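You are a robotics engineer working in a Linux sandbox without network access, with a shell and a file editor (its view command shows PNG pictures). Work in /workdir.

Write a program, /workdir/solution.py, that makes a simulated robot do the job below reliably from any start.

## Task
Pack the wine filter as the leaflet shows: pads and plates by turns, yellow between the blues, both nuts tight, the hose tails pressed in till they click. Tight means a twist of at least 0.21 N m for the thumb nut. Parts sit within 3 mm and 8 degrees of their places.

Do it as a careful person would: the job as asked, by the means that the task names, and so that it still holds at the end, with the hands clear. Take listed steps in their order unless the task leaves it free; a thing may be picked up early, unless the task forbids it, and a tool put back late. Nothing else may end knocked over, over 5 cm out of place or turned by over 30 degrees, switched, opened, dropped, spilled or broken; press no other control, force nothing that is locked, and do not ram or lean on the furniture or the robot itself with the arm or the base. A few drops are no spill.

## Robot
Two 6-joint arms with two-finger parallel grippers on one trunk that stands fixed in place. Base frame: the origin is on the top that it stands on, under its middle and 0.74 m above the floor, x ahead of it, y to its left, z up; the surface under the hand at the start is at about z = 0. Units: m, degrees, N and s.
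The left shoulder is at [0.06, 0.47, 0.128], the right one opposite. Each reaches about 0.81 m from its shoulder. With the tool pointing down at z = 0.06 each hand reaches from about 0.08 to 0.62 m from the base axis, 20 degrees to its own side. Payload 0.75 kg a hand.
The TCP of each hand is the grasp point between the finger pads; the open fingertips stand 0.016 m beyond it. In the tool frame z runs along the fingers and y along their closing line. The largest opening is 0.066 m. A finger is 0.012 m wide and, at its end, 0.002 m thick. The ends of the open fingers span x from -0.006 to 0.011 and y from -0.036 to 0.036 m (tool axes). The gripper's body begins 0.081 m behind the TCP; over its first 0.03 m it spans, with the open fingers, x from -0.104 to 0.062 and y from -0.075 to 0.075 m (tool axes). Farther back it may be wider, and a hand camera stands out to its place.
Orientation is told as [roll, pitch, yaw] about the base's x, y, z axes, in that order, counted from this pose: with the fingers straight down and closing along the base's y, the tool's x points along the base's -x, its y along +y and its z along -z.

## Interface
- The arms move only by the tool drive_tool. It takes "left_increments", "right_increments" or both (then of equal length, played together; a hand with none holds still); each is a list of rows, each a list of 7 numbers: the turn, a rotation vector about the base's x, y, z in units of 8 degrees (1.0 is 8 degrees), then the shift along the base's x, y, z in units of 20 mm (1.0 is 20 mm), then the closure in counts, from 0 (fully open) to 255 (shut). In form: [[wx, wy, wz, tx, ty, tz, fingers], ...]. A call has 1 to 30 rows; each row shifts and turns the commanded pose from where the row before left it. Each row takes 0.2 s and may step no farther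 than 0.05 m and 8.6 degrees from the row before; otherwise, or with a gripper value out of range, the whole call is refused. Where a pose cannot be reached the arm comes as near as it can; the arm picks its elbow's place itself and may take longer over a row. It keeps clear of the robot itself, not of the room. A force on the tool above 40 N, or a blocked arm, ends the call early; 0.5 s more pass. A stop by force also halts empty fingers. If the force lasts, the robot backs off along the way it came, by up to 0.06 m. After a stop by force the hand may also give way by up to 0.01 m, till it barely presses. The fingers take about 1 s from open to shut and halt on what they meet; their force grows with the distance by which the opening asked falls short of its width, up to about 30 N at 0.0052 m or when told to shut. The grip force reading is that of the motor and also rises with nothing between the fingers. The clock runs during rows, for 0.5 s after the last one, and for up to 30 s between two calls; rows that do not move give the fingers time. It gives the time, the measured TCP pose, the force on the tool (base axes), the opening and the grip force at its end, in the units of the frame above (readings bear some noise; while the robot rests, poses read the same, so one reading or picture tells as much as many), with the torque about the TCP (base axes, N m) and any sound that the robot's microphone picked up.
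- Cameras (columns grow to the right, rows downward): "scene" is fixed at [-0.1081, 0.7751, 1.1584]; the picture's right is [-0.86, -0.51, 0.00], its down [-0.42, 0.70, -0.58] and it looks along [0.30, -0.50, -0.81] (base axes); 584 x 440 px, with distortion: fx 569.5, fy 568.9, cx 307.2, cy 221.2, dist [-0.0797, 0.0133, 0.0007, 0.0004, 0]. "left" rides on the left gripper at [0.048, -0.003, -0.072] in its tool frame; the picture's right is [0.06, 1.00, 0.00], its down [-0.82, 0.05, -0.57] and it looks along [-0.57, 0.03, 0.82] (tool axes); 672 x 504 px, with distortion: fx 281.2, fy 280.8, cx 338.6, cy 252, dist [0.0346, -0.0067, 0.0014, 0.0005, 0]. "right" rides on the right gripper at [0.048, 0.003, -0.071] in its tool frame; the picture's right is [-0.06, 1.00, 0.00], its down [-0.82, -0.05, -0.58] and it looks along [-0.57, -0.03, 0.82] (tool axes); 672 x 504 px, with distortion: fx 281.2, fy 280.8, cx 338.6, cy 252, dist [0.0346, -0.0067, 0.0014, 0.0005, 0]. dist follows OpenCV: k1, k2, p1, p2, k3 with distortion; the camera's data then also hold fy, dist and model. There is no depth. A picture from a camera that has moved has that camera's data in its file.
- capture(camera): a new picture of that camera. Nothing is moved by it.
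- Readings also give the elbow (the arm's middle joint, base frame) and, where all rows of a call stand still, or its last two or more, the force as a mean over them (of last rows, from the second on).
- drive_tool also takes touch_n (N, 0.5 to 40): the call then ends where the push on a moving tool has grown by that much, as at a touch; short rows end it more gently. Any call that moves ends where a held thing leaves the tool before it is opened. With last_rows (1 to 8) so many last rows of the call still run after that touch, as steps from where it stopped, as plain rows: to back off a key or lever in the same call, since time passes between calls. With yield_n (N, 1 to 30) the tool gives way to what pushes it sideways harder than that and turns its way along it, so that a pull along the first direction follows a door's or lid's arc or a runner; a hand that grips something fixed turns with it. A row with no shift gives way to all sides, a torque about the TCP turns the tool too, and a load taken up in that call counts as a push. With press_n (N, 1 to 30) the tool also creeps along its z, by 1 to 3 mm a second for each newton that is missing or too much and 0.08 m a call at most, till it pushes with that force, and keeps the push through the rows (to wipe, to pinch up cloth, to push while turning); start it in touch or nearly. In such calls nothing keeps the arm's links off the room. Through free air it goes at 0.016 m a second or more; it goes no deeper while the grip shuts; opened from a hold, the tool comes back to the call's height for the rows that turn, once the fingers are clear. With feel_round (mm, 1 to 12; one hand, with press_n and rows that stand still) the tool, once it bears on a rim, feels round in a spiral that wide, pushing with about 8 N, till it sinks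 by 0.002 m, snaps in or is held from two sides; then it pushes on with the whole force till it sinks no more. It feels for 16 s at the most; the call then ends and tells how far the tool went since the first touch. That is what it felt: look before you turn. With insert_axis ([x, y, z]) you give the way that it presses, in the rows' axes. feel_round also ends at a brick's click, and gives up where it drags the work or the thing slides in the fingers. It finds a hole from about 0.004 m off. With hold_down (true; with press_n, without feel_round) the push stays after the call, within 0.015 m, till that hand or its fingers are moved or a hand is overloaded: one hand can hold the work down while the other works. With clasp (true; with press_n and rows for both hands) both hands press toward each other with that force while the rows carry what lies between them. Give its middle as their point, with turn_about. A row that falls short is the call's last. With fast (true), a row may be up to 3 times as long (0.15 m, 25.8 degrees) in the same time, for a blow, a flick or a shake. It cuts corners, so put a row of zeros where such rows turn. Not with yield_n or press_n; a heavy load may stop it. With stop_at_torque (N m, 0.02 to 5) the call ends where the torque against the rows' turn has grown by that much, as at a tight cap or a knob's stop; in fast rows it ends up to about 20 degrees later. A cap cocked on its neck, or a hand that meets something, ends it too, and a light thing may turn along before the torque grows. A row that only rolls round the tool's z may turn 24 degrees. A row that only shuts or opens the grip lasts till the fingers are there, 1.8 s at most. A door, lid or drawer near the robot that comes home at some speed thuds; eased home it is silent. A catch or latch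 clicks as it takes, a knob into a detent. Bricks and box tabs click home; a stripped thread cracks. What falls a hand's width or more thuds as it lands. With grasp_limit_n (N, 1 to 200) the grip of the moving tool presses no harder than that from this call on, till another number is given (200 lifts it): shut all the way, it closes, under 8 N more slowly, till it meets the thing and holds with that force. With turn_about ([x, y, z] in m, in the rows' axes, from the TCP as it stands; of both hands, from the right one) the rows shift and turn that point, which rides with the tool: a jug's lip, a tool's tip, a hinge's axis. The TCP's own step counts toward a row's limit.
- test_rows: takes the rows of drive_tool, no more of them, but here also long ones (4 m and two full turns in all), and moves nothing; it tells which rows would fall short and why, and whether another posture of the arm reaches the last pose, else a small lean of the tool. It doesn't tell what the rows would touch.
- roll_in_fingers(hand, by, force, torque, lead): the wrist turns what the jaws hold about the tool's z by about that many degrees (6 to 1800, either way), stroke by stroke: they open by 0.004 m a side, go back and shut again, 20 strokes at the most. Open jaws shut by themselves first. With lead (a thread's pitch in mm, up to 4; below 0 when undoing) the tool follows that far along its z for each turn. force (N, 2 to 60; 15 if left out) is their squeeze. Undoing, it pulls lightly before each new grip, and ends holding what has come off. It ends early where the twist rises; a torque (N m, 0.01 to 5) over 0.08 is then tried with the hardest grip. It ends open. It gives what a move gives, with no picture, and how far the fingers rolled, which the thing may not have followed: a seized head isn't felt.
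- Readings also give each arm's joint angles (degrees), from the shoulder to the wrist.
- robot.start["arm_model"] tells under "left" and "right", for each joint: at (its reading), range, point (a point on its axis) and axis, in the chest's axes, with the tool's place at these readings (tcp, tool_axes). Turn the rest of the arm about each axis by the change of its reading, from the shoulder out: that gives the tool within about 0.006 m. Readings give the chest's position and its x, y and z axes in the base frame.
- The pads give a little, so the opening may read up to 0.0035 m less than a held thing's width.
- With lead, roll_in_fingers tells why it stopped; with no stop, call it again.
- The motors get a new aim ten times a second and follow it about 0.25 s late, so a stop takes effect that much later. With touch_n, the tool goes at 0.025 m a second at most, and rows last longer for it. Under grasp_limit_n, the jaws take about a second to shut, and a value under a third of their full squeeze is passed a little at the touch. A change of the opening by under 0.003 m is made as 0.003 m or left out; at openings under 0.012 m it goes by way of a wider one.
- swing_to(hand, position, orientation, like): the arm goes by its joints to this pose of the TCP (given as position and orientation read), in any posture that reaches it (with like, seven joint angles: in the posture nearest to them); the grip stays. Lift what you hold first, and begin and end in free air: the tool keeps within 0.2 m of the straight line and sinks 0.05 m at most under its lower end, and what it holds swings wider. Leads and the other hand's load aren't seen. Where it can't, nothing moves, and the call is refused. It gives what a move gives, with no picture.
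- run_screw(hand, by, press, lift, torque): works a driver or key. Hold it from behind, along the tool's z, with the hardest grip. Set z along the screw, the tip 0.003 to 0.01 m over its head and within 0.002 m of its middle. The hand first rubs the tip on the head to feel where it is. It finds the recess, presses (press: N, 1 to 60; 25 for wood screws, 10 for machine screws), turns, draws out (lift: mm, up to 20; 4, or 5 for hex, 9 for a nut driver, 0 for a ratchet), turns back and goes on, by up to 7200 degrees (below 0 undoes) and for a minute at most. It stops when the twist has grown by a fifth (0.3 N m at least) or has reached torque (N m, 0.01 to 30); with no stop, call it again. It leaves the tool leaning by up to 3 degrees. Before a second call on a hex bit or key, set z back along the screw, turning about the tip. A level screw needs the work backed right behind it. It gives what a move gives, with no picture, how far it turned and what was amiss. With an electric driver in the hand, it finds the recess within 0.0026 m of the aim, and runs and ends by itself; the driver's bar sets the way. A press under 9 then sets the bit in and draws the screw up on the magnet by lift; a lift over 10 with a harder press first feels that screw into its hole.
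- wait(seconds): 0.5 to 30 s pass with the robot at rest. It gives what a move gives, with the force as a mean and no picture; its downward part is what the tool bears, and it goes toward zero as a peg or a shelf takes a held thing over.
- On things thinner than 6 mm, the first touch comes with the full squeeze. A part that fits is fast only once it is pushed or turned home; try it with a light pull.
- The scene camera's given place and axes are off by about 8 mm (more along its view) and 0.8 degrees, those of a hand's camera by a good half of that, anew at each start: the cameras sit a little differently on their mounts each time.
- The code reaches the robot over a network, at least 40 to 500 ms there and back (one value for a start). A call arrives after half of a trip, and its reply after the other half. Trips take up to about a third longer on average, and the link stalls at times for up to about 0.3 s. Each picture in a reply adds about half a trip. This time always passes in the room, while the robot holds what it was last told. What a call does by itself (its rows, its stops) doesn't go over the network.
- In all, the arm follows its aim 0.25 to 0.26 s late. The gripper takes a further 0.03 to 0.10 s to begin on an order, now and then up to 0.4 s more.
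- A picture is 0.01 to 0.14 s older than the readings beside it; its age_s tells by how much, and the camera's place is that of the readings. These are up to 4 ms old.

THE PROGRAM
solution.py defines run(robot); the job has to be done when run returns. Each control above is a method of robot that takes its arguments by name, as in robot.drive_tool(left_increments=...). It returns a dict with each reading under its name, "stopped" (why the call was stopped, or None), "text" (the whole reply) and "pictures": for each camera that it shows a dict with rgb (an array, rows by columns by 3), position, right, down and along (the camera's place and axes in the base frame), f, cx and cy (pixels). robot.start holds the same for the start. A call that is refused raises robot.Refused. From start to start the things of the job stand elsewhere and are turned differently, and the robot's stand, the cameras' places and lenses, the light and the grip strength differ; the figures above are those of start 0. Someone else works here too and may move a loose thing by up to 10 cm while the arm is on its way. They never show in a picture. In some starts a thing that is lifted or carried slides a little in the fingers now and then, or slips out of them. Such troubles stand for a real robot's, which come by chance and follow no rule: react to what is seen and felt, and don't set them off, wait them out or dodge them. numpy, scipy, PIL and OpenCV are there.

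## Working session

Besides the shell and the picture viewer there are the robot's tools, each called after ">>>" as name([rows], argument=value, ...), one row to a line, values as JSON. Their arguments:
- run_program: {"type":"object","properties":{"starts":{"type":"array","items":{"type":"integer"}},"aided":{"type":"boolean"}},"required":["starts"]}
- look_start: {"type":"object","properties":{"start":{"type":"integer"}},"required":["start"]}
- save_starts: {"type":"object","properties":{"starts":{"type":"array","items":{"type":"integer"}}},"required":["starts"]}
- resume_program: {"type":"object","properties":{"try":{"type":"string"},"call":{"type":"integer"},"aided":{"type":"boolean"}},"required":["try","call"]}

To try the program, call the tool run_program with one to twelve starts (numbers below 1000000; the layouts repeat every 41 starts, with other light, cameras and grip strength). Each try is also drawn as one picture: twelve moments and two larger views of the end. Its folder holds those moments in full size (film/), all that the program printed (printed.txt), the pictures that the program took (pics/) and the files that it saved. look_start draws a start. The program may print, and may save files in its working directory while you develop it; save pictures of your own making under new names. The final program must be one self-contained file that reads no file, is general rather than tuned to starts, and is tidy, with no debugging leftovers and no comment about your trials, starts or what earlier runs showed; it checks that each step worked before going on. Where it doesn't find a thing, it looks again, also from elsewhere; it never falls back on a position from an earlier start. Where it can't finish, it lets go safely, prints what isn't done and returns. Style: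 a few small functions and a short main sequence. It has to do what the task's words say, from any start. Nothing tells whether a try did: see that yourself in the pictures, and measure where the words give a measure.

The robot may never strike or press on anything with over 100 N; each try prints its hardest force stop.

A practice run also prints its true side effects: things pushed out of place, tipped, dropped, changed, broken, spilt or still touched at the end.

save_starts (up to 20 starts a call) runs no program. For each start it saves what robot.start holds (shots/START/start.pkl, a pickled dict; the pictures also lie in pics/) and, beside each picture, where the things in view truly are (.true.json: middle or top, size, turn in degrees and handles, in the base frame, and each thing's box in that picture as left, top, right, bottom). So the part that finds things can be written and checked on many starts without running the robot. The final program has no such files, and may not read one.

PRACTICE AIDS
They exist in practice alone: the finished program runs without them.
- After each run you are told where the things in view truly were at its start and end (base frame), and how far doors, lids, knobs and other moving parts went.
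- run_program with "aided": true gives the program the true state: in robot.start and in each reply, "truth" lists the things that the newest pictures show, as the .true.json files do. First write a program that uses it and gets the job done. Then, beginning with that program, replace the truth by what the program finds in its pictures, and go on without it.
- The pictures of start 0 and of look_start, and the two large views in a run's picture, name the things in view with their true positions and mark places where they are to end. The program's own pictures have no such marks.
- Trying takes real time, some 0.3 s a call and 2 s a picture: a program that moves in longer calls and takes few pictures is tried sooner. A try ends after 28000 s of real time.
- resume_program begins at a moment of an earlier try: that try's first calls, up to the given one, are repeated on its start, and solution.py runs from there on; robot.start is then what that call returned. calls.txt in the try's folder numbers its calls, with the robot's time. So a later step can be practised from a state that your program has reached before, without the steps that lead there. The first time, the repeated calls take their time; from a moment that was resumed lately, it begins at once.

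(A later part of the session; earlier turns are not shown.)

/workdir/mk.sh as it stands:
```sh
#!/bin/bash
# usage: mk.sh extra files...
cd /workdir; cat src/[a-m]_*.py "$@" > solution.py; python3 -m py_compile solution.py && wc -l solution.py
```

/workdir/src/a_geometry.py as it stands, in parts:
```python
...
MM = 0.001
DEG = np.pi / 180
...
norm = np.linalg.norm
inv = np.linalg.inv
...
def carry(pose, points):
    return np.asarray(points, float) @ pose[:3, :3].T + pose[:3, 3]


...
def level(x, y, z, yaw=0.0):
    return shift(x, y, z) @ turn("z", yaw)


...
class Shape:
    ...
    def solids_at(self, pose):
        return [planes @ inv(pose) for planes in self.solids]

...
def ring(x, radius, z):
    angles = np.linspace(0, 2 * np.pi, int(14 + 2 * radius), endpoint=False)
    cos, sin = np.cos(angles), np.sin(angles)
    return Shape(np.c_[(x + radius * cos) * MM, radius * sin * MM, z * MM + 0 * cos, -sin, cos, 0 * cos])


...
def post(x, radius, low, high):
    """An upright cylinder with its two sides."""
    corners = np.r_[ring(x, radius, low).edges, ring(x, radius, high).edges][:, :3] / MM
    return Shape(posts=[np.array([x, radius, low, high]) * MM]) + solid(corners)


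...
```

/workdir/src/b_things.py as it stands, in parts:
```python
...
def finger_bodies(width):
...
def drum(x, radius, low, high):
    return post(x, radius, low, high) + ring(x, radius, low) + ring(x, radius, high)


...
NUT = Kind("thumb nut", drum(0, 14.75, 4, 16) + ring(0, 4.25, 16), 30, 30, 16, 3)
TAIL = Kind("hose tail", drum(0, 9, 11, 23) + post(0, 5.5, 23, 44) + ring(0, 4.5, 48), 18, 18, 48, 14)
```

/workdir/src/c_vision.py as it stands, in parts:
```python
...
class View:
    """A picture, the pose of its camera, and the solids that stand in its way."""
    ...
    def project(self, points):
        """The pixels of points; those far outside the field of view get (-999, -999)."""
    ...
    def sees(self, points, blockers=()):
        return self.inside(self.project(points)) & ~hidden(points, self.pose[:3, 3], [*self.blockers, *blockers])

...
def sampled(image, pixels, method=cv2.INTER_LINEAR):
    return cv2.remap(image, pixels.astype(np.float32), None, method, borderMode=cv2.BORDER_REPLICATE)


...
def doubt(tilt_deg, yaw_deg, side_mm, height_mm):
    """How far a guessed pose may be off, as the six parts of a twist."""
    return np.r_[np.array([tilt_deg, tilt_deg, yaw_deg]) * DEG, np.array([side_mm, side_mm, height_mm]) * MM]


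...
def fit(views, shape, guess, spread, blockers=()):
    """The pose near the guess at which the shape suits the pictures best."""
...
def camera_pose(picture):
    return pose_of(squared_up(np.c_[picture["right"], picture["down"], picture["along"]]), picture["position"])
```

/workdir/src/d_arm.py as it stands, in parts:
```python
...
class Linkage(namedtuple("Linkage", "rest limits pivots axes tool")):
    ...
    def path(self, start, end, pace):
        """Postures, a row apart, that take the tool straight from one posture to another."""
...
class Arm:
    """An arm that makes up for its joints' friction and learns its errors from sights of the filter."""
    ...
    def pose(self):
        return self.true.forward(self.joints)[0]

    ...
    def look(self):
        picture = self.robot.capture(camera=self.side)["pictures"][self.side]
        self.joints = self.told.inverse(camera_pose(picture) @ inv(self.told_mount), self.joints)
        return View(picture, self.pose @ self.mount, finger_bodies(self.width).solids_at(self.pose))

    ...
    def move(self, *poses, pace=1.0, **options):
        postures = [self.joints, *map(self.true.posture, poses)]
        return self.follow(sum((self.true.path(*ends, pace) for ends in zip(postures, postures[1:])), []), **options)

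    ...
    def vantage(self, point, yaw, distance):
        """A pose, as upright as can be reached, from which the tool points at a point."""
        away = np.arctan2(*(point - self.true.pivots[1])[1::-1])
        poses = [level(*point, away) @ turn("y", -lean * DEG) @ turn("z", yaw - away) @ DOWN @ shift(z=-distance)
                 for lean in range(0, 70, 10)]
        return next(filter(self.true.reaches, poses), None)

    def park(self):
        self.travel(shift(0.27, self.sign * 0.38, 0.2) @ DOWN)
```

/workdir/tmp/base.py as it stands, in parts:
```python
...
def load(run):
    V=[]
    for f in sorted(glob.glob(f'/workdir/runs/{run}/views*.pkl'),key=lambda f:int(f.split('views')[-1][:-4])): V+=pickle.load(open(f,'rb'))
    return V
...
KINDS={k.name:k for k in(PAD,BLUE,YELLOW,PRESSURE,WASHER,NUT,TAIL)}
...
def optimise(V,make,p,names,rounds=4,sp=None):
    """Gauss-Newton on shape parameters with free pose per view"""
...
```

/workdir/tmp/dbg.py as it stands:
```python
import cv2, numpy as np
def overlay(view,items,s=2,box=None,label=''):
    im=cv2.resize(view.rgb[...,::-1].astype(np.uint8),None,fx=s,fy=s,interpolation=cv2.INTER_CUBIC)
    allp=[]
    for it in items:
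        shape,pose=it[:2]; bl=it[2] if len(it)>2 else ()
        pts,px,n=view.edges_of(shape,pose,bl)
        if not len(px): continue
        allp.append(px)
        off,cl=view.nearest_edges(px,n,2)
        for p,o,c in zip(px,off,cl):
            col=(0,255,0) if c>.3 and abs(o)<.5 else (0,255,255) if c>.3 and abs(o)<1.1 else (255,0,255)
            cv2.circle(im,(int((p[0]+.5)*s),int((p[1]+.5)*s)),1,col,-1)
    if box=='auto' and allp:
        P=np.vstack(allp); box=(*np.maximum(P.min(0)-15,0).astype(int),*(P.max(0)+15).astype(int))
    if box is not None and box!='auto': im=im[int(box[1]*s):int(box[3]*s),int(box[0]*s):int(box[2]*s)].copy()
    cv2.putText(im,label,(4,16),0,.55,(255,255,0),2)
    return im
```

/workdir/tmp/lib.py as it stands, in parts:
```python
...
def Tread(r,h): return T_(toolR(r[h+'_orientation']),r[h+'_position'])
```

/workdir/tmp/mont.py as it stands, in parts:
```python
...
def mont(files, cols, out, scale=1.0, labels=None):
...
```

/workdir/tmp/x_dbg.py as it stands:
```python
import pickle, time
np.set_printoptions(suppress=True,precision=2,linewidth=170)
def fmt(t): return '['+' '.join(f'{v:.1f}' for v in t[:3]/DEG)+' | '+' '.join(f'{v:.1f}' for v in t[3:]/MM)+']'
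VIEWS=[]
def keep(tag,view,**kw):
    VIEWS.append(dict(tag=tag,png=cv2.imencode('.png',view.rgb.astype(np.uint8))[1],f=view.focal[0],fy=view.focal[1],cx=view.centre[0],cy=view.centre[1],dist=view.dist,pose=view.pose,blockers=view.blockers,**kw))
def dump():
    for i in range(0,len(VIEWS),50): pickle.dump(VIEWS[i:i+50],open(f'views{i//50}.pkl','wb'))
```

View /workdir/tmp/m0.png

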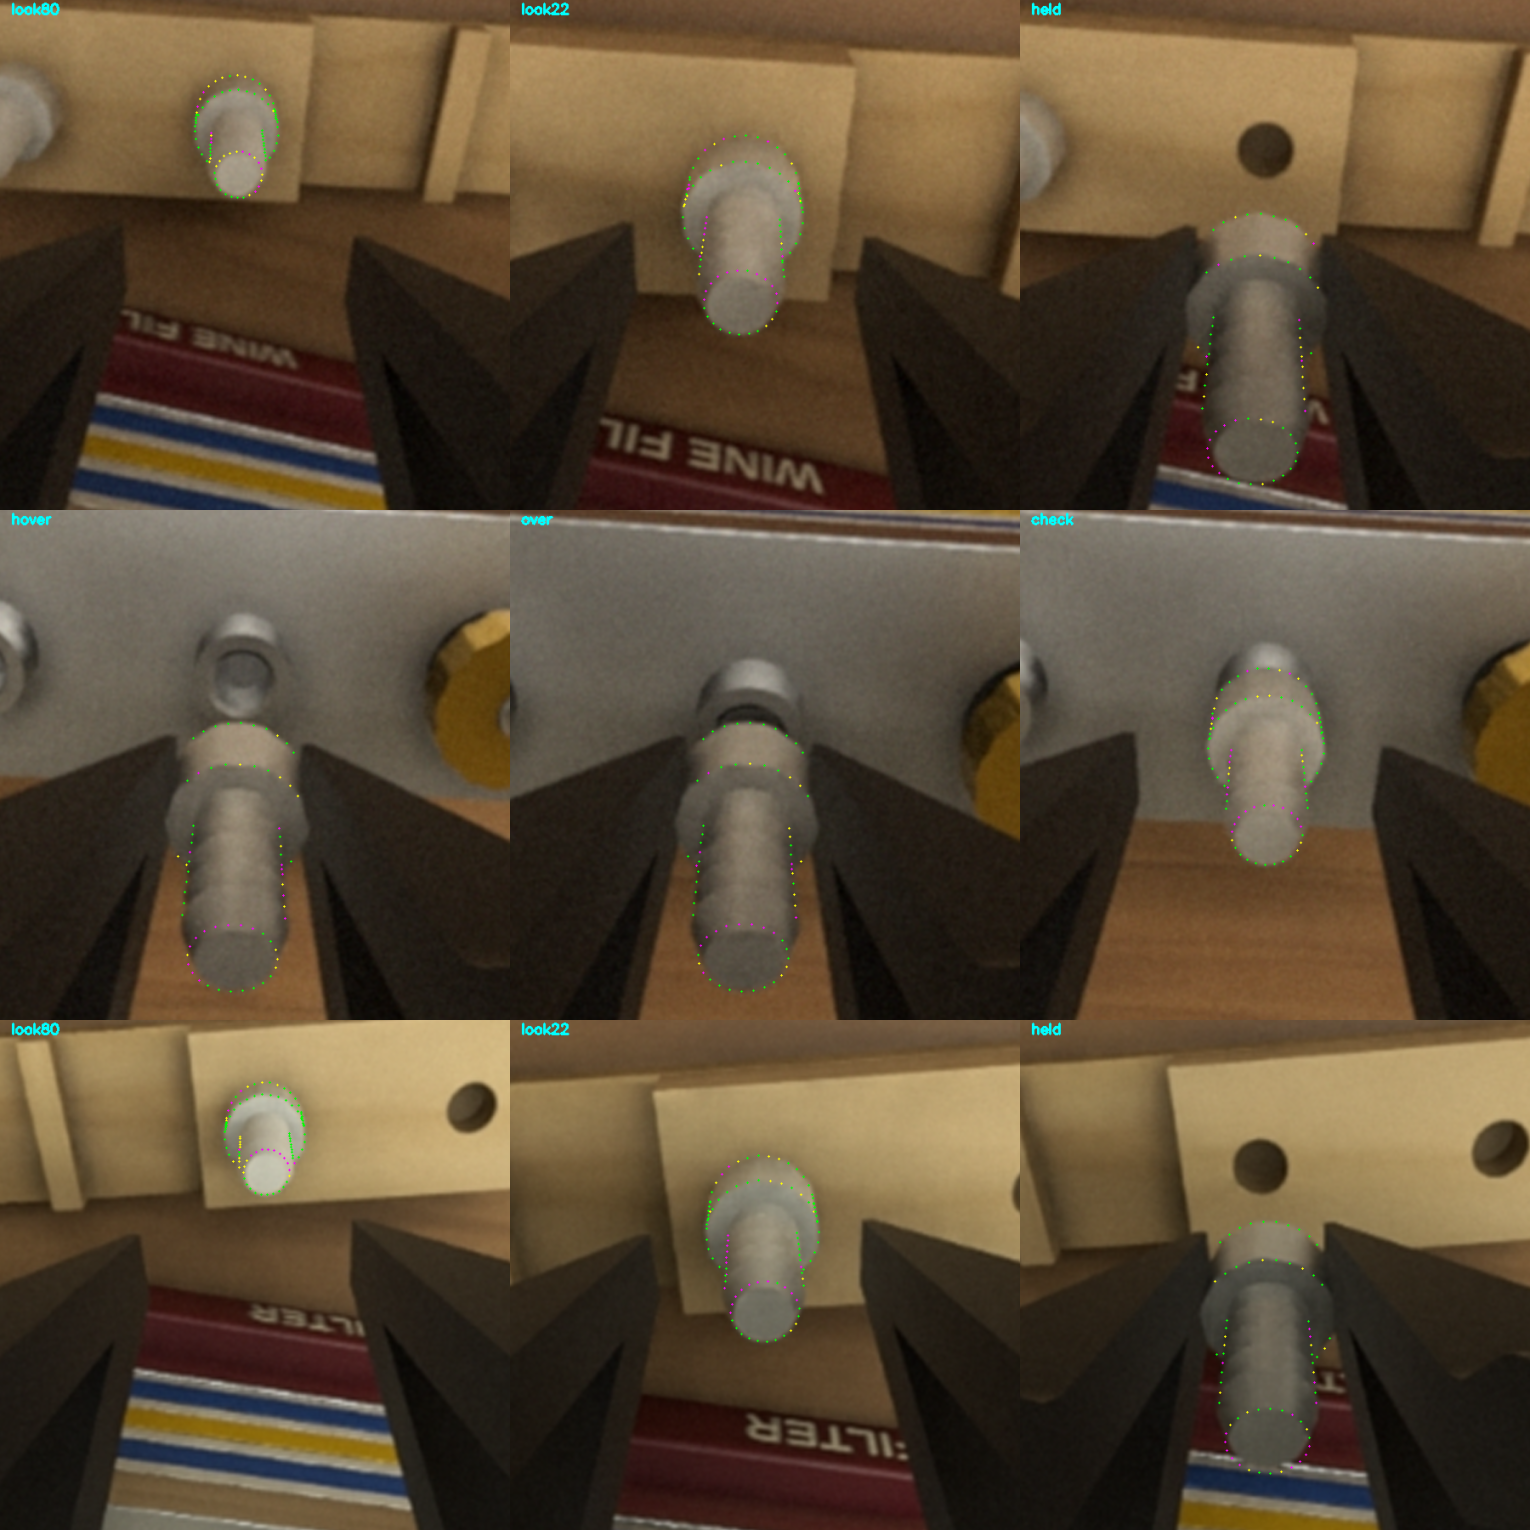

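```bash
cd /workdir && cat >> tmp/base.py <<'E'

class Fake:
    def __init__(s,start): s.start=start
def start_views(n):
    S=pickle.load(open(f'/workdir/shots/{n}/start.pkl','rb')); out=[]; th={}
    for c in('scene','left','right'):
        for t in json.load(open(f'/workdir/shots/{n}/pics/000_{c}.true.json'))['things']: th[t['name'],tuple(t['centre'])]=t
    for h in('left','right'):
        p=S['pictures'][h]; out.append(View(p,camera_pose(p),finger_bodies(66).solids_at(Tread(S,h))))
    return out,list(th.values()),S
def tpose(t): return level(*t['centre'][:2],t['foot_top_z'][0],t['yaw']*DEG)
E
cat > tmp/an13.py <<'E'
exec(open('tmp/base.py').read())
V=load('018_start0'); T=[d for d in V if d['kind']=='hose tail']
mk=lambda rc,lo,hi,rb,rt,zt:drum(0,rc,11,23)[:0] if 0 else post(0,rc,11,23)+ring(0,rc,lo)+ring(0,rc,hi)+post(0,rb,23,44)+ring(0,rt,48)
p,P=optimise(T,mk,dict(rc=8.85,lo=11,hi=23,rb=5.3,rt=4.2,zt=48),['lo','hi','rb','rt'],4,doubt(.5,1,2,2))
G=np.array([(x,y,0) for x in np.arange(.05,.6,.02) for y in np.arange(-.5,.55,.02)])
from collections import defaultdict
D=defaultdict(list)
def tints(v):
    lg=np.log(v.smooth+4); t=np.dstack([lg[...,0]-lg[...,1],lg[...,2]-lg[...,1],lg[...,1]])
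    m=np.median(sampled(t,v.project(G[v.sees(G)])[None])[0],axis=0); D['table'].append(m); return t-m
lay=pickle.load(open('tmp/layouts.pkl','rb')); print(type(lay),str(lay[0])[:200])
for n in range(40):
    vs,th,S=start_views(n)
    for v in vs:
        t=tints(v)
        for o in th:
            k=KINDS.get(o['name'])
            if not k: continue
            a=np.arange(12)*.52
            pts=np.array([(x,y,k.thickness) for x in(-55,-40,0,40,55) for y in(-20,20)] if k.length>100 else np.c_[np.cos(a)*k.width*(.35 if k is not TAIL else .1),np.sin(a)*k.width*(.35 if k is not TAIL else .1),0*a+k.thickness])*MM
            pts=carry(tpose(o),pts)
            if not v.sees(pts).all() or norm(pts[0]-v.pose[:3,3])>.5: continue
            f=fit([v],k.shape,tpose(o),doubt(2,2,8,4)); pts=carry(f.pose@inv(tpose(o)),pts)
            if f.support>.55: D[o['name']].append(np.r_[np.median(sampled(t,v.project(pts)[None])[0],axis=0),f.support])
for k,x in D.items():
    print(k,len(x)); print(np.percentile(x,[0,5,50,95,100],axis=0).T)
E
python3 tmp/an13.py; python3 - <<'E'
import sys; sys.path.insert(0,'/workdir/tmp')
from mont import *
mont([f'/workdir/shots/{n}/pics/000_scene.png' for n in (3,8,13,18,19,23,30,31,36)],3,'/workdir/tmp/m0.png',labels=(3,8,13,18,19,23,30,31,36))
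E
```

```text
0.644 {'lo': 11.09, 'hi': 23.1, 'rb': 5.36, 'rt': 4.07}
0.718 {'lo': 11.2, 'hi': 23.2, 'rb': 5.43, 'rt': 4.02}
0.764 {'lo': 11.23, 'hi': 23.2, 'rb': 5.49, 'rt': 4.0}
0.785 {'lo': 11.24, 'hi': 23.2, 'rb': 5.52, 'rt': 4.0}
sd [0.2  0.12 0.02 0.02]
<class 'dict'> (0.32303184270858765, 0.04110827296972275, 92.04541254043579, [{'name': 'filter pad', 'centre': [0.311, 0.392, 0.018], 'size': [0.176, 0.056, 0.004], 'yaw': -110.0, 'tilt': 0, 'foot_top_z': [0.016, 0.
table 80
[[ 0.17  0.22  0.27  0.34  0.44]
 [-0.54 -0.47 -0.4  -0.34 -0.31]
 [ 4.51  4.58  4.74  5.    5.09]]
filter pad 76
[[-0.31 -0.29 -0.23 -0.21 -0.2 ]
 [ 0.23  0.25  0.28  0.33  0.4 ]
 [ 0.48  0.5   0.6   0.67  0.69]
 [ 0.65  0.72  0.91  0.97  0.98]]
yellow filter plate 21
[[-0.09 -0.07 -0.05 -0.03 -0.03]
 [-1.07 -1.06 -0.97 -0.58 -0.38]
 [ 0.23  0.24  0.35  0.43  0.55]
 [ 0.64  0.7   0.86  0.99  0.99]]
blue filter plate 25
[[-0.75 -0.75 -0.72 -0.45 -0.42]
 [ 0.45  0.54  0.92  0.94  0.95]
 [-0.5  -0.41 -0.31 -0.22  0.07]
 [ 0.6   0.62  0.88  0.95  0.98]]
thumb nut 25
[[-0.31 -0.22 -0.02  0.06  0.18]
 [-1.2  -0.95 -0.71 -0.49 -0.25]
 [-0.46 -0.41  0.41  0.73  0.83]
 [ 0.59  0.63  0.88  0.95  0.95]]
pressure plate 9
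[[-0.23 -0.23 -0.21 -0.2  -0.2 ]
 [ 0.24  0.24  0.27  0.3   0.31]
 [-0.06 -0.05  0.03  0.17  0.19]
 [ 0.71  0.72  0.76  0.85  0.85]]
thick washer 24
[[-0.26 -0.26 -0.23 -0.2  -0.2 ]
 [ 0.3   0.3   0.34  0.38  0.39]
 [-0.96 -0.93 -0.34 -0.13 -0.09]
 [ 0.78  0.79  0.84  0.91  0.91]]
hose tail 19
[[-0.39 -0.38 -0.24 -0.23 -0.23]
 [ 0.29  0.3   0.33  0.37  0.38]
 [ 0.59  0.59  0.68  0.83  0.86]
 [ 0.68  0.7   0.76  0.83  0.9 ]]
```

View /workdir/tmp/m0.png

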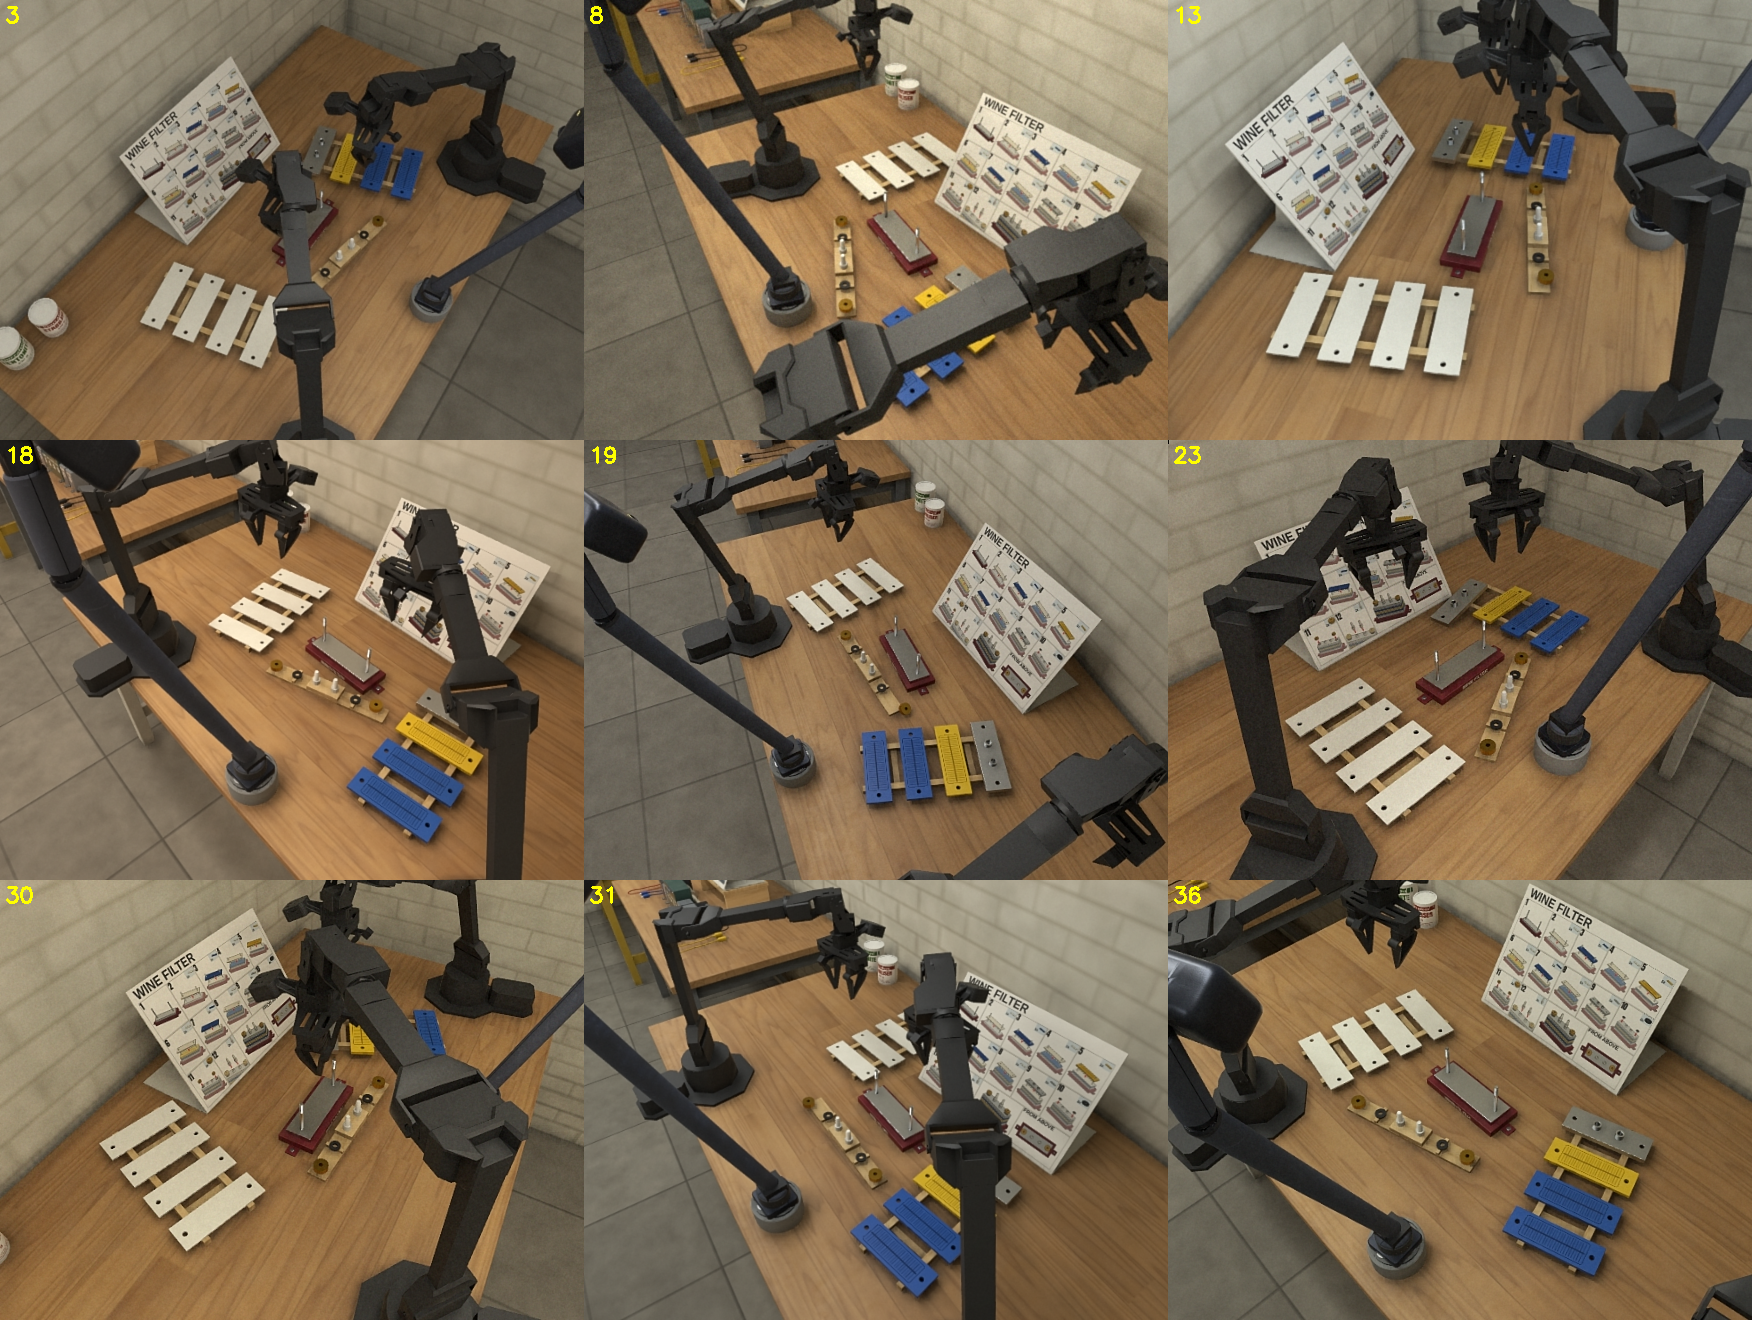

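```bash
cd /workdir && grep -hE "^  (held|hover)" runs/010_start0/printed.txt runs/011_start0/printed.txt runs/012_start0/printed.txt | awk '{print}' | python3 -c "
import sys,re
for l in sys.stdin:
    x=[float(v) for v in re.findall(r'-?\d+\.\d+',l)]
    if max(map(abs,x[:6]))>1.5 or x[6]<.8: print(l.rstrip())"
sed -i 's/drum(0, 9, 11, 23) + post(0, 5.5, 23, 44) + ring(0, 4.5, 48)/drum(0, 8.85, 11, 23) + post(0, 5.5, 23, 44) + ring(0, 4, 48)/' src/b_things.py
cat > tmp/x_e10.py <<'E'

def run(robot):
  try:
    arms=[Arm(robot,'left'),Arm(robot,'right')]
    for a in arms[::-1]: a.park()
    for a in arms:
        for x,y in ((.33,.08),(.2,.08),(.12,.3),(.25,.3),(.38,.3),(.5,.33)):
            p=a.vantage(np.array([x,y*a.sign,.02]),0,.26)
            if p is None: print('none',a.side,x,y); continue
            r=a.move(p); keep('survey',a.look(),side=a.side)
            if r['stopped']: print(r['stopped'])
        a.park()
  finally: dump()
E
./mk.sh tmp/x_dbg.py tmp/x_e10.py
```

```text
  hover [0.5 0.0 0.3 | -0.5 -0.0 2.8] 0.93 55.0
  hover [-0.5 0.1 -0.0 | -0.0 0.0 4.9] 0.95 55.199999999999996
  held [-0.0 -0.5 -0.0 | -0.1 -0.1 -0.1] 0.74 55.699999999999996
  hover [-0.2 0.2 0.2 | -1.3 0.1 6.8] 0.74 55.699999999999996
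556 solution.py
```

>>> run_program(starts=[3,13,18,23,30,36], aided=true)

```text
start 3: the program ran to its end; ended at 52 s after 28 calls; force stops 0; side effects: none; picture: runs/019_start3/film.png
truly, at the start (base frame, m): filter pad middle [0.308, 0.265, 0.018], turned -81.0 degrees; blue filter plate middle [0.213, -0.333, 0.02], turned -78.0 degrees; filter pad middle [0.394, 0.279, 0.018], turned -81.0 degrees; yellow filter plate middle [0.383, -0.298, 0.02], turned -78.0 degrees; filter pad middle [0.48, 0.293, 0.018], turned -81.0 degrees; blue filter plate middle [0.298, -0.315, 0.02], turned -78.0 degrees; filter pad middle [0.565, 0.307, 0.018], turned -81.0 degrees; pressure plate middle [0.469, -0.28, 0.028], turned -78.0 degrees; thick washer middle [0.261, 0.058, 0.018], turned -103.0 degrees; thick washer middle [0.227, -0.091, 0.018], turned -103.0 degrees; thumb nut middle [0.261, 0.128, 0.016], turned 92.0 degrees; hose tail middle [0.249, 0.007, 0.033], turned -103.0 degrees; thumb nut middle [0.214, -0.147, 0.016], turned -103.0 degrees; hose tail middle [0.239, -0.04, 0.033], turned -103.0 degrees; fittings block middle [0.244, -0.017, 0.01], turned -103.0 degrees; pad rest middle [0.437, 0.286, 0.008], turned -81.0 degrees
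truly, at the end (base frame, m): filter pad middle [0.308, 0.265, 0.018], turned -81.0 degrees; blue filter plate middle [0.213, -0.333, 0.02], turned -78.0 degrees; filter pad middle [0.394, 0.279, 0.018], turned -81.0 degrees; yellow filter plate middle [0.383, -0.298, 0.02], turned -78.0 degrees; filter pad middle [0.48, 0.293, 0.018], turned -81.0 degrees; blue filter plate middle [0.298, -0.315, 0.02], turned -78.0 degrees; filter pad middle [0.565, 0.307, 0.018], turned -81.0 degrees; pressure plate middle [0.469, -0.28, 0.028], turned -78.0 degrees; thick washer middle [0.261, 0.058, 0.018], turned -103.0 degrees; thick washer middle [0.227, -0.091, 0.018], turned -103.0 degrees; thumb nut middle [0.261, 0.128, 0.016], turned 92.0 degrees; hose tail middle [0.249, 0.007, 0.033], turned -103.0 degrees; thumb nut middle [0.214, -0.147, 0.016], turned -103.0 degrees; hose tail middle [0.239, -0.04, 0.033], turned -103.0 degrees; plate rest middle [0.341, -0.306, 0.008], turned -78.0 degrees; pad rest middle [0.437, 0.286, 0.008], turned -81.0 degrees

start 13: the program ran to its end; ended at 50 s after 28 calls; force stops 0; side effects: none; picture: runs/019_start13/film.png
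truly, at the start (base frame, m): filter pad middle [0.376, 0.28, 0.018], turned -92.0 degrees; blue filter plate middle [0.18, -0.233, 0.02], turned -99.0 degrees; filter pad middle [0.463, 0.277, 0.018], turned -92.0 degrees; yellow filter plate middle [0.352, -0.261, 0.02], turned -99.0 degrees; filter pad middle [0.55, 0.274, 0.018], turned -92.0 degrees; blue filter plate middle [0.266, -0.247, 0.02], turned -99.0 degrees; filter pad middle [0.637, 0.271, 0.018], turned -92.0 degrees; pressure plate middle [0.438, -0.275, 0.028], turned -99.0 degrees; thick washer middle [0.229, 0.104, 0.018], turned -88.0 degrees; thick washer middle [0.233, -0.047, 0.018], turned -88.0 degrees; thumb nut middle [0.216, 0.152, 0.016], turned -45.0 degrees; hose tail middle [0.231, 0.052, 0.033], turned -88.0 degrees; thumb nut middle [0.235, -0.105, 0.016], turned -88.0 degrees; hose tail middle [0.232, 0.004, 0.033], turned -88.0 degrees; plate rest middle [0.309, -0.254, 0.008], turned -99.0 degrees; fittings block middle [0.231, 0.028, 0.01], turned -88.0 degrees
truly, at the end (base frame, m): filter pad middle [0.376, 0.28, 0.018], turned -92.0 degrees; blue filter plate middle [0.18, -0.233, 0.02], turned -99.0 degrees; filter pad middle [0.463, 0.277, 0.018], turned -92.0 degrees; yellow filter plate middle [0.352, -0.261, 0.02], turned -99.0 degrees; filter pad middle [0.55, 0.274, 0.018], turned -92.0 degrees; blue filter plate middle [0.266, -0.247, 0.02], turned -99.0 degrees; filter pad middle [0.637, 0.271, 0.018], turned -92.0 degrees; pressure plate middle [0.438, -0.275, 0.028], turned -99.0 degrees; thumb nut middle [0.216, 0.152, 0.016], turned -45.0 degrees; plate rest middle [0.309, -0.254, 0.008], turned -99.0 degrees; pad rest middle [0.506, 0.276, 0.008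], turned -92.0 degrees; fittings block middle [0.231, 0.028, 0.01], turned -88.0 degrees

start 18: the program ran to its end; ended at 49 s after 28 calls; force stops 0; side effects: none; picture: runs/019_start18/film.png
truly, at the start (base frame, m): filter pad middle [0.249, 0.35, 0.018], turned -80.0 degrees; blue filter plate middle [0.153, -0.225, 0.02], turned -84.0 degrees; filter pad middle [0.335, 0.365, 0.018], turned -80.0 degrees; yellow filter plate middle [0.326, -0.207, 0.02], turned -84.0 degrees; filter pad middle [0.42, 0.38, 0.018], turned -80.0 degrees; blue filter plate middle [0.24, -0.216, 0.02], turned -84.0 degrees; filter pad middle [0.506, 0.396, 0.018], turned -80.0 degrees; pressure plate middle [0.413, -0.197, 0.028], turned -84.0 degrees; thick washer middle [0.251, 0.138, 0.018], turned -75.0 degrees; thick washer middle [0.291, -0.009, 0.018], turned -75.0 degrees; thumb nut middle [0.235, 0.194, 0.016], turned -75.0 degrees; hose tail middle [0.264, 0.088, 0.033], turned -75.0 degrees; thumb nut middle [0.31, -0.052, 0.016], turned 115.0 degrees; hose tail middle [0.277, 0.041, 0.033], turned -75.0 degrees; plate rest middle [0.283, -0.211, 0.008], turned -84.0 degrees; fittings block middle [0.271, 0.064, 0.01], turned -75.0 degrees
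truly, at the end (base frame, m): filter pad middle [0.249, 0.35, 0.018], turned -80.0 degrees; blue filter plate middle [0.153, -0.225, 0.02], turned -84.0 degrees; filter pad middle [0.335, 0.365, 0.018], turned -80.0 degrees; yellow filter plate middle [0.326, -0.207, 0.02], turned -84.0 degrees; filter pad middle [0.42, 0.38, 0.018], turned -80.0 degrees; blue filter plate middle [0.24, -0.216, 0.02], turned -84.0 degrees; filter pad middle [0.506, 0.396, 0.018], turned -80.0 degrees; pressure plate middle [0.413, -0.197, 0.028], turned -84.0 degrees; thick washer middle [0.251, 0.138, 0.018], turned -75.0 degrees; thick washer middle [0.291, -0.009, 0.018], turned -75.0 degrees; thumb nut middle [0.235, 0.194, 0.016], turned -75.0 degrees; hose tail middle [0.264, 0.088, 0.033], turned -75.0 degrees; thumb nut middle [0.31, -0.052, 0.016], turned 115.0 degrees; hose tail middle [0.277, 0.041, 0.033], turned -75.0 degrees; pad rest middle [0.378, 0.373, 0.008], turned -80.0 degrees; plate rest middle [0.283, -0.211, 0.008], turned -84.0 degrees

start 23: the program ran to its end; ended at 45 s after 28 calls; force stops 0; side effects: none; picture: runs/019_start23/film.png
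truly, at the start (base frame, m): filter pad middle [0.089, 0.252, 0.018], turned -80.0 degrees; blue filter plate middle [0.261, -0.251, 0.02], turned -77.0 degrees; filter pad middle [0.175, 0.266, 0.018], turned -80.0 degrees; yellow filter plate middle [0.43, -0.212, 0.02], turned -77.0 degrees; filter pad middle [0.261, 0.281, 0.018], turned -80.0 degrees; blue filter plate middle [0.345, -0.231, 0.02], turned -77.0 degrees; filter pad middle [0.346, 0.295, 0.018], turned -80.0 degrees; pressure plate middle [0.503, -0.126, 0.027], turned -71.0 degrees; thick washer middle [0.115, 0.061, 0.018], turned -54.0 degrees; thick washer middle [0.204, -0.061, 0.018], turned -54.0 degrees; thumb nut middle [0.08, 0.108, 0.016], turned -54.0 degrees; hose tail middle [0.145, 0.019, 0.033], turned -54.0 degrees; thumb nut middle [0.239, -0.108, 0.016], turned -54.0 degrees; hose tail middle [0.174, -0.02, 0.033], turned -54.0 degrees; pad rest middle [0.218, 0.273, 0.008], turned -80.0 degrees; fittings block middle [0.16, 0.0, 0.01], turned -54.0 degrees
truly, at the end (base frame, m): filter pad middle [0.089, 0.252, 0.018], turned -80.0 degrees; blue filter plate middle [0.261, -0.251, 0.02], turned -77.0 degrees; filter pad middle [0.175, 0.266, 0.018], turned -80.0 degrees; yellow filter plate middle [0.43, -0.212, 0.02], turned -77.0 degrees; filter pad middle [0.261, 0.281, 0.018], turned -80.0 degrees; blue filter plate middle [0.345, -0.231, 0.02], turned -77.0 degrees; filter pad middle [0.346, 0.295, 0.018], turned -80.0 degrees; pressure plate middle [0.503, -0.126, 0.027], turned -71.0 degrees; thick washer middle [0.115, 0.061, 0.018], turned -54.0 degrees; thick washer middle [0.204, -0.061, 0.018], turned -54.0 degrees; thumb nut middle [0.08, 0.108, 0.016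], turned -54.0 degrees; hose tail middle [0.145, 0.019, 0.033], turned -54.0 degrees; thumb nut middle [0.239, -0.108, 0.016], turned -54.0 degrees; hose tail middle [0.174, -0.02, 0.033], turned -54.0 degrees; pad rest middle [0.218, 0.273, 0.008], turned -80.0 degrees; plate rest middle [0.388, -0.222, 0.008], turned -77.0 degrees

start 30: the program ran to its end; ended at 45 s after 28 calls; force stops 0; side effects: none; picture: runs/019_start30/film.png
truly, at the start (base frame, m): filter pad middle [0.438, 0.373, 0.018], turned -120.0 degrees; blue filter plate middle [0.132, -0.249, 0.02], turned -75.0 degrees; filter pad middle [0.514, 0.33, 0.018], turned -120.0 degrees; yellow filter plate middle [0.3, -0.203, 0.02], turned -75.0 degrees; filter pad middle [0.59, 0.287, 0.018], turned -120.0 degrees; blue filter plate middle [0.216, -0.226, 0.02], turned -75.0 degrees; filter pad middle [0.665, 0.244, 0.018], turned -120.0 degrees; pressure plate middle [0.384, -0.181, 0.028], turned -75.0 degrees; thick washer middle [0.273, 0.172, 0.018], turned -104.0 degrees; thick washer middle [0.236, 0.025, 0.018], turned -104.0 degrees; thumb nut middle [0.287, 0.228, 0.016], turned -104.0 degrees; hose tail middle [0.26, 0.122, 0.033], turned -104.0 degrees; thumb nut middle [0.222, -0.032, 0.016], turned -104.0 degrees; hose tail middle [0.249, 0.075, 0.033], turned -104.0 degrees; fittings block middle [0.254, 0.098, 0.01], turned -104.0 degrees; plate rest middle [0.258, -0.215, 0.008], turned -75.0 degrees
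truly, at the end (base frame, m): filter pad middle [0.438, 0.373, 0.018], turned -120.0 degrees; blue filter plate middle [0.132, -0.249, 0.02], turned -75.0 degrees; filter pad middle [0.514, 0.33, 0.018], turned -120.0 degrees; yellow filter plate middle [0.3, -0.203, 0.02], turned -75.0 degrees; filter pad middle [0.59, 0.287, 0.018], turned -120.0 degrees; blue filter plate middle [0.216, -0.226, 0.02], turned -75.0 degrees; filter pad middle [0.665, 0.244, 0.018], turned -120.0 degrees; pressure plate middle [0.384, -0.181, 0.028], turned -75.0 degrees; thumb nut middle [0.287, 0.228, 0.016], turned -104.0 degrees; plate rest middle [0.258, -0.215, 0.008], turned -75.0 degrees; fittings block middle [0.254, 0.098, 0.01], turned -104.0 degrees; pad rest middle [0.552, 0.308, 0.008], turned -120.0 degrees

start 36: the program ran to its end; ended at 47 s after 28 calls; force stops 0; side effects: none; picture: runs/019_start36/film.png
truly, at the start (base frame, m): filter pad middle [0.227, 0.436, 0.018], turned -107.0 degrees; blue filter plate middle [0.184, -0.206, 0.02], turned -81.0 degrees; filter pad middle [0.31, 0.411, 0.018], turned -107.0 degrees; yellow filter plate middle [0.355, -0.177, 0.02], turned -81.0 degrees; filter pad middle [0.393, 0.386, 0.018], turned -107.0 degrees; blue filter plate middle [0.27, -0.191, 0.02], turned -81.0 degrees; filter pad middle [0.477, 0.361, 0.018], turned -107.0 degrees; pressure plate middle [0.441, -0.163, 0.028], turned -81.0 degrees; thick washer middle [0.196, 0.232, 0.018], turned -82.0 degrees; thick washer middle [0.217, 0.081, 0.018], turned -82.0 degrees; thumb nut middle [0.188, 0.289, 0.016], turned -82.0 degrees; hose tail middle [0.203, 0.18, 0.033], turned -82.0 degrees; thumb nut middle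 [0.224, 0.024, 0.016], turned -82.0 degrees; hose tail middle [0.21, 0.133, 0.033], turned -82.0 degrees; pad rest middle [0.352, 0.399, 0.008], turned -107.0 degrees; fittings block middle [0.206, 0.157, 0.01], turned -82.0 degrees
truly, at the end (base frame, m): filter pad middle [0.227, 0.436, 0.018], turned -107.0 degrees; blue filter plate middle [0.184, -0.206, 0.02], turned -81.0 degrees; filter pad middle [0.31, 0.411, 0.018], turned -107.0 degrees; yellow filter plate middle [0.355, -0.177, 0.02], turned -81.0 degrees; filter pad middle [0.393, 0.386, 0.018], turned -107.0 degrees; blue filter plate middle [0.27, -0.191, 0.02], turned -81.0 degrees; filter pad middle [0.477, 0.361, 0.018], turned -107.0 degrees; pressure plate middle [0.441, -0.163, 0.028], turned -81.0 degrees; thick washer middle [0.196, 0.232, 0.018], turned -82.0 degrees; thick washer middle [0.217, 0.081, 0.018], turned -82.0 degrees; thumb nut middle [0.188, 0.289, 0.016], turned -82.0 degrees; hose tail middle [0.203, 0.18, 0.033], turned -82.0 degrees; thumb nut middle [0.224, 0.024, 0.016], turned -82.0 degrees; hose tail middle [0.21, 0.133, 0.033], turned -82.0 degrees; pad rest middle [0.352, 0.399, 0.008], turned -107.0 degrees; plate rest middle [0.313, -0.184, 0.008], turned -81.0 degrees
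```

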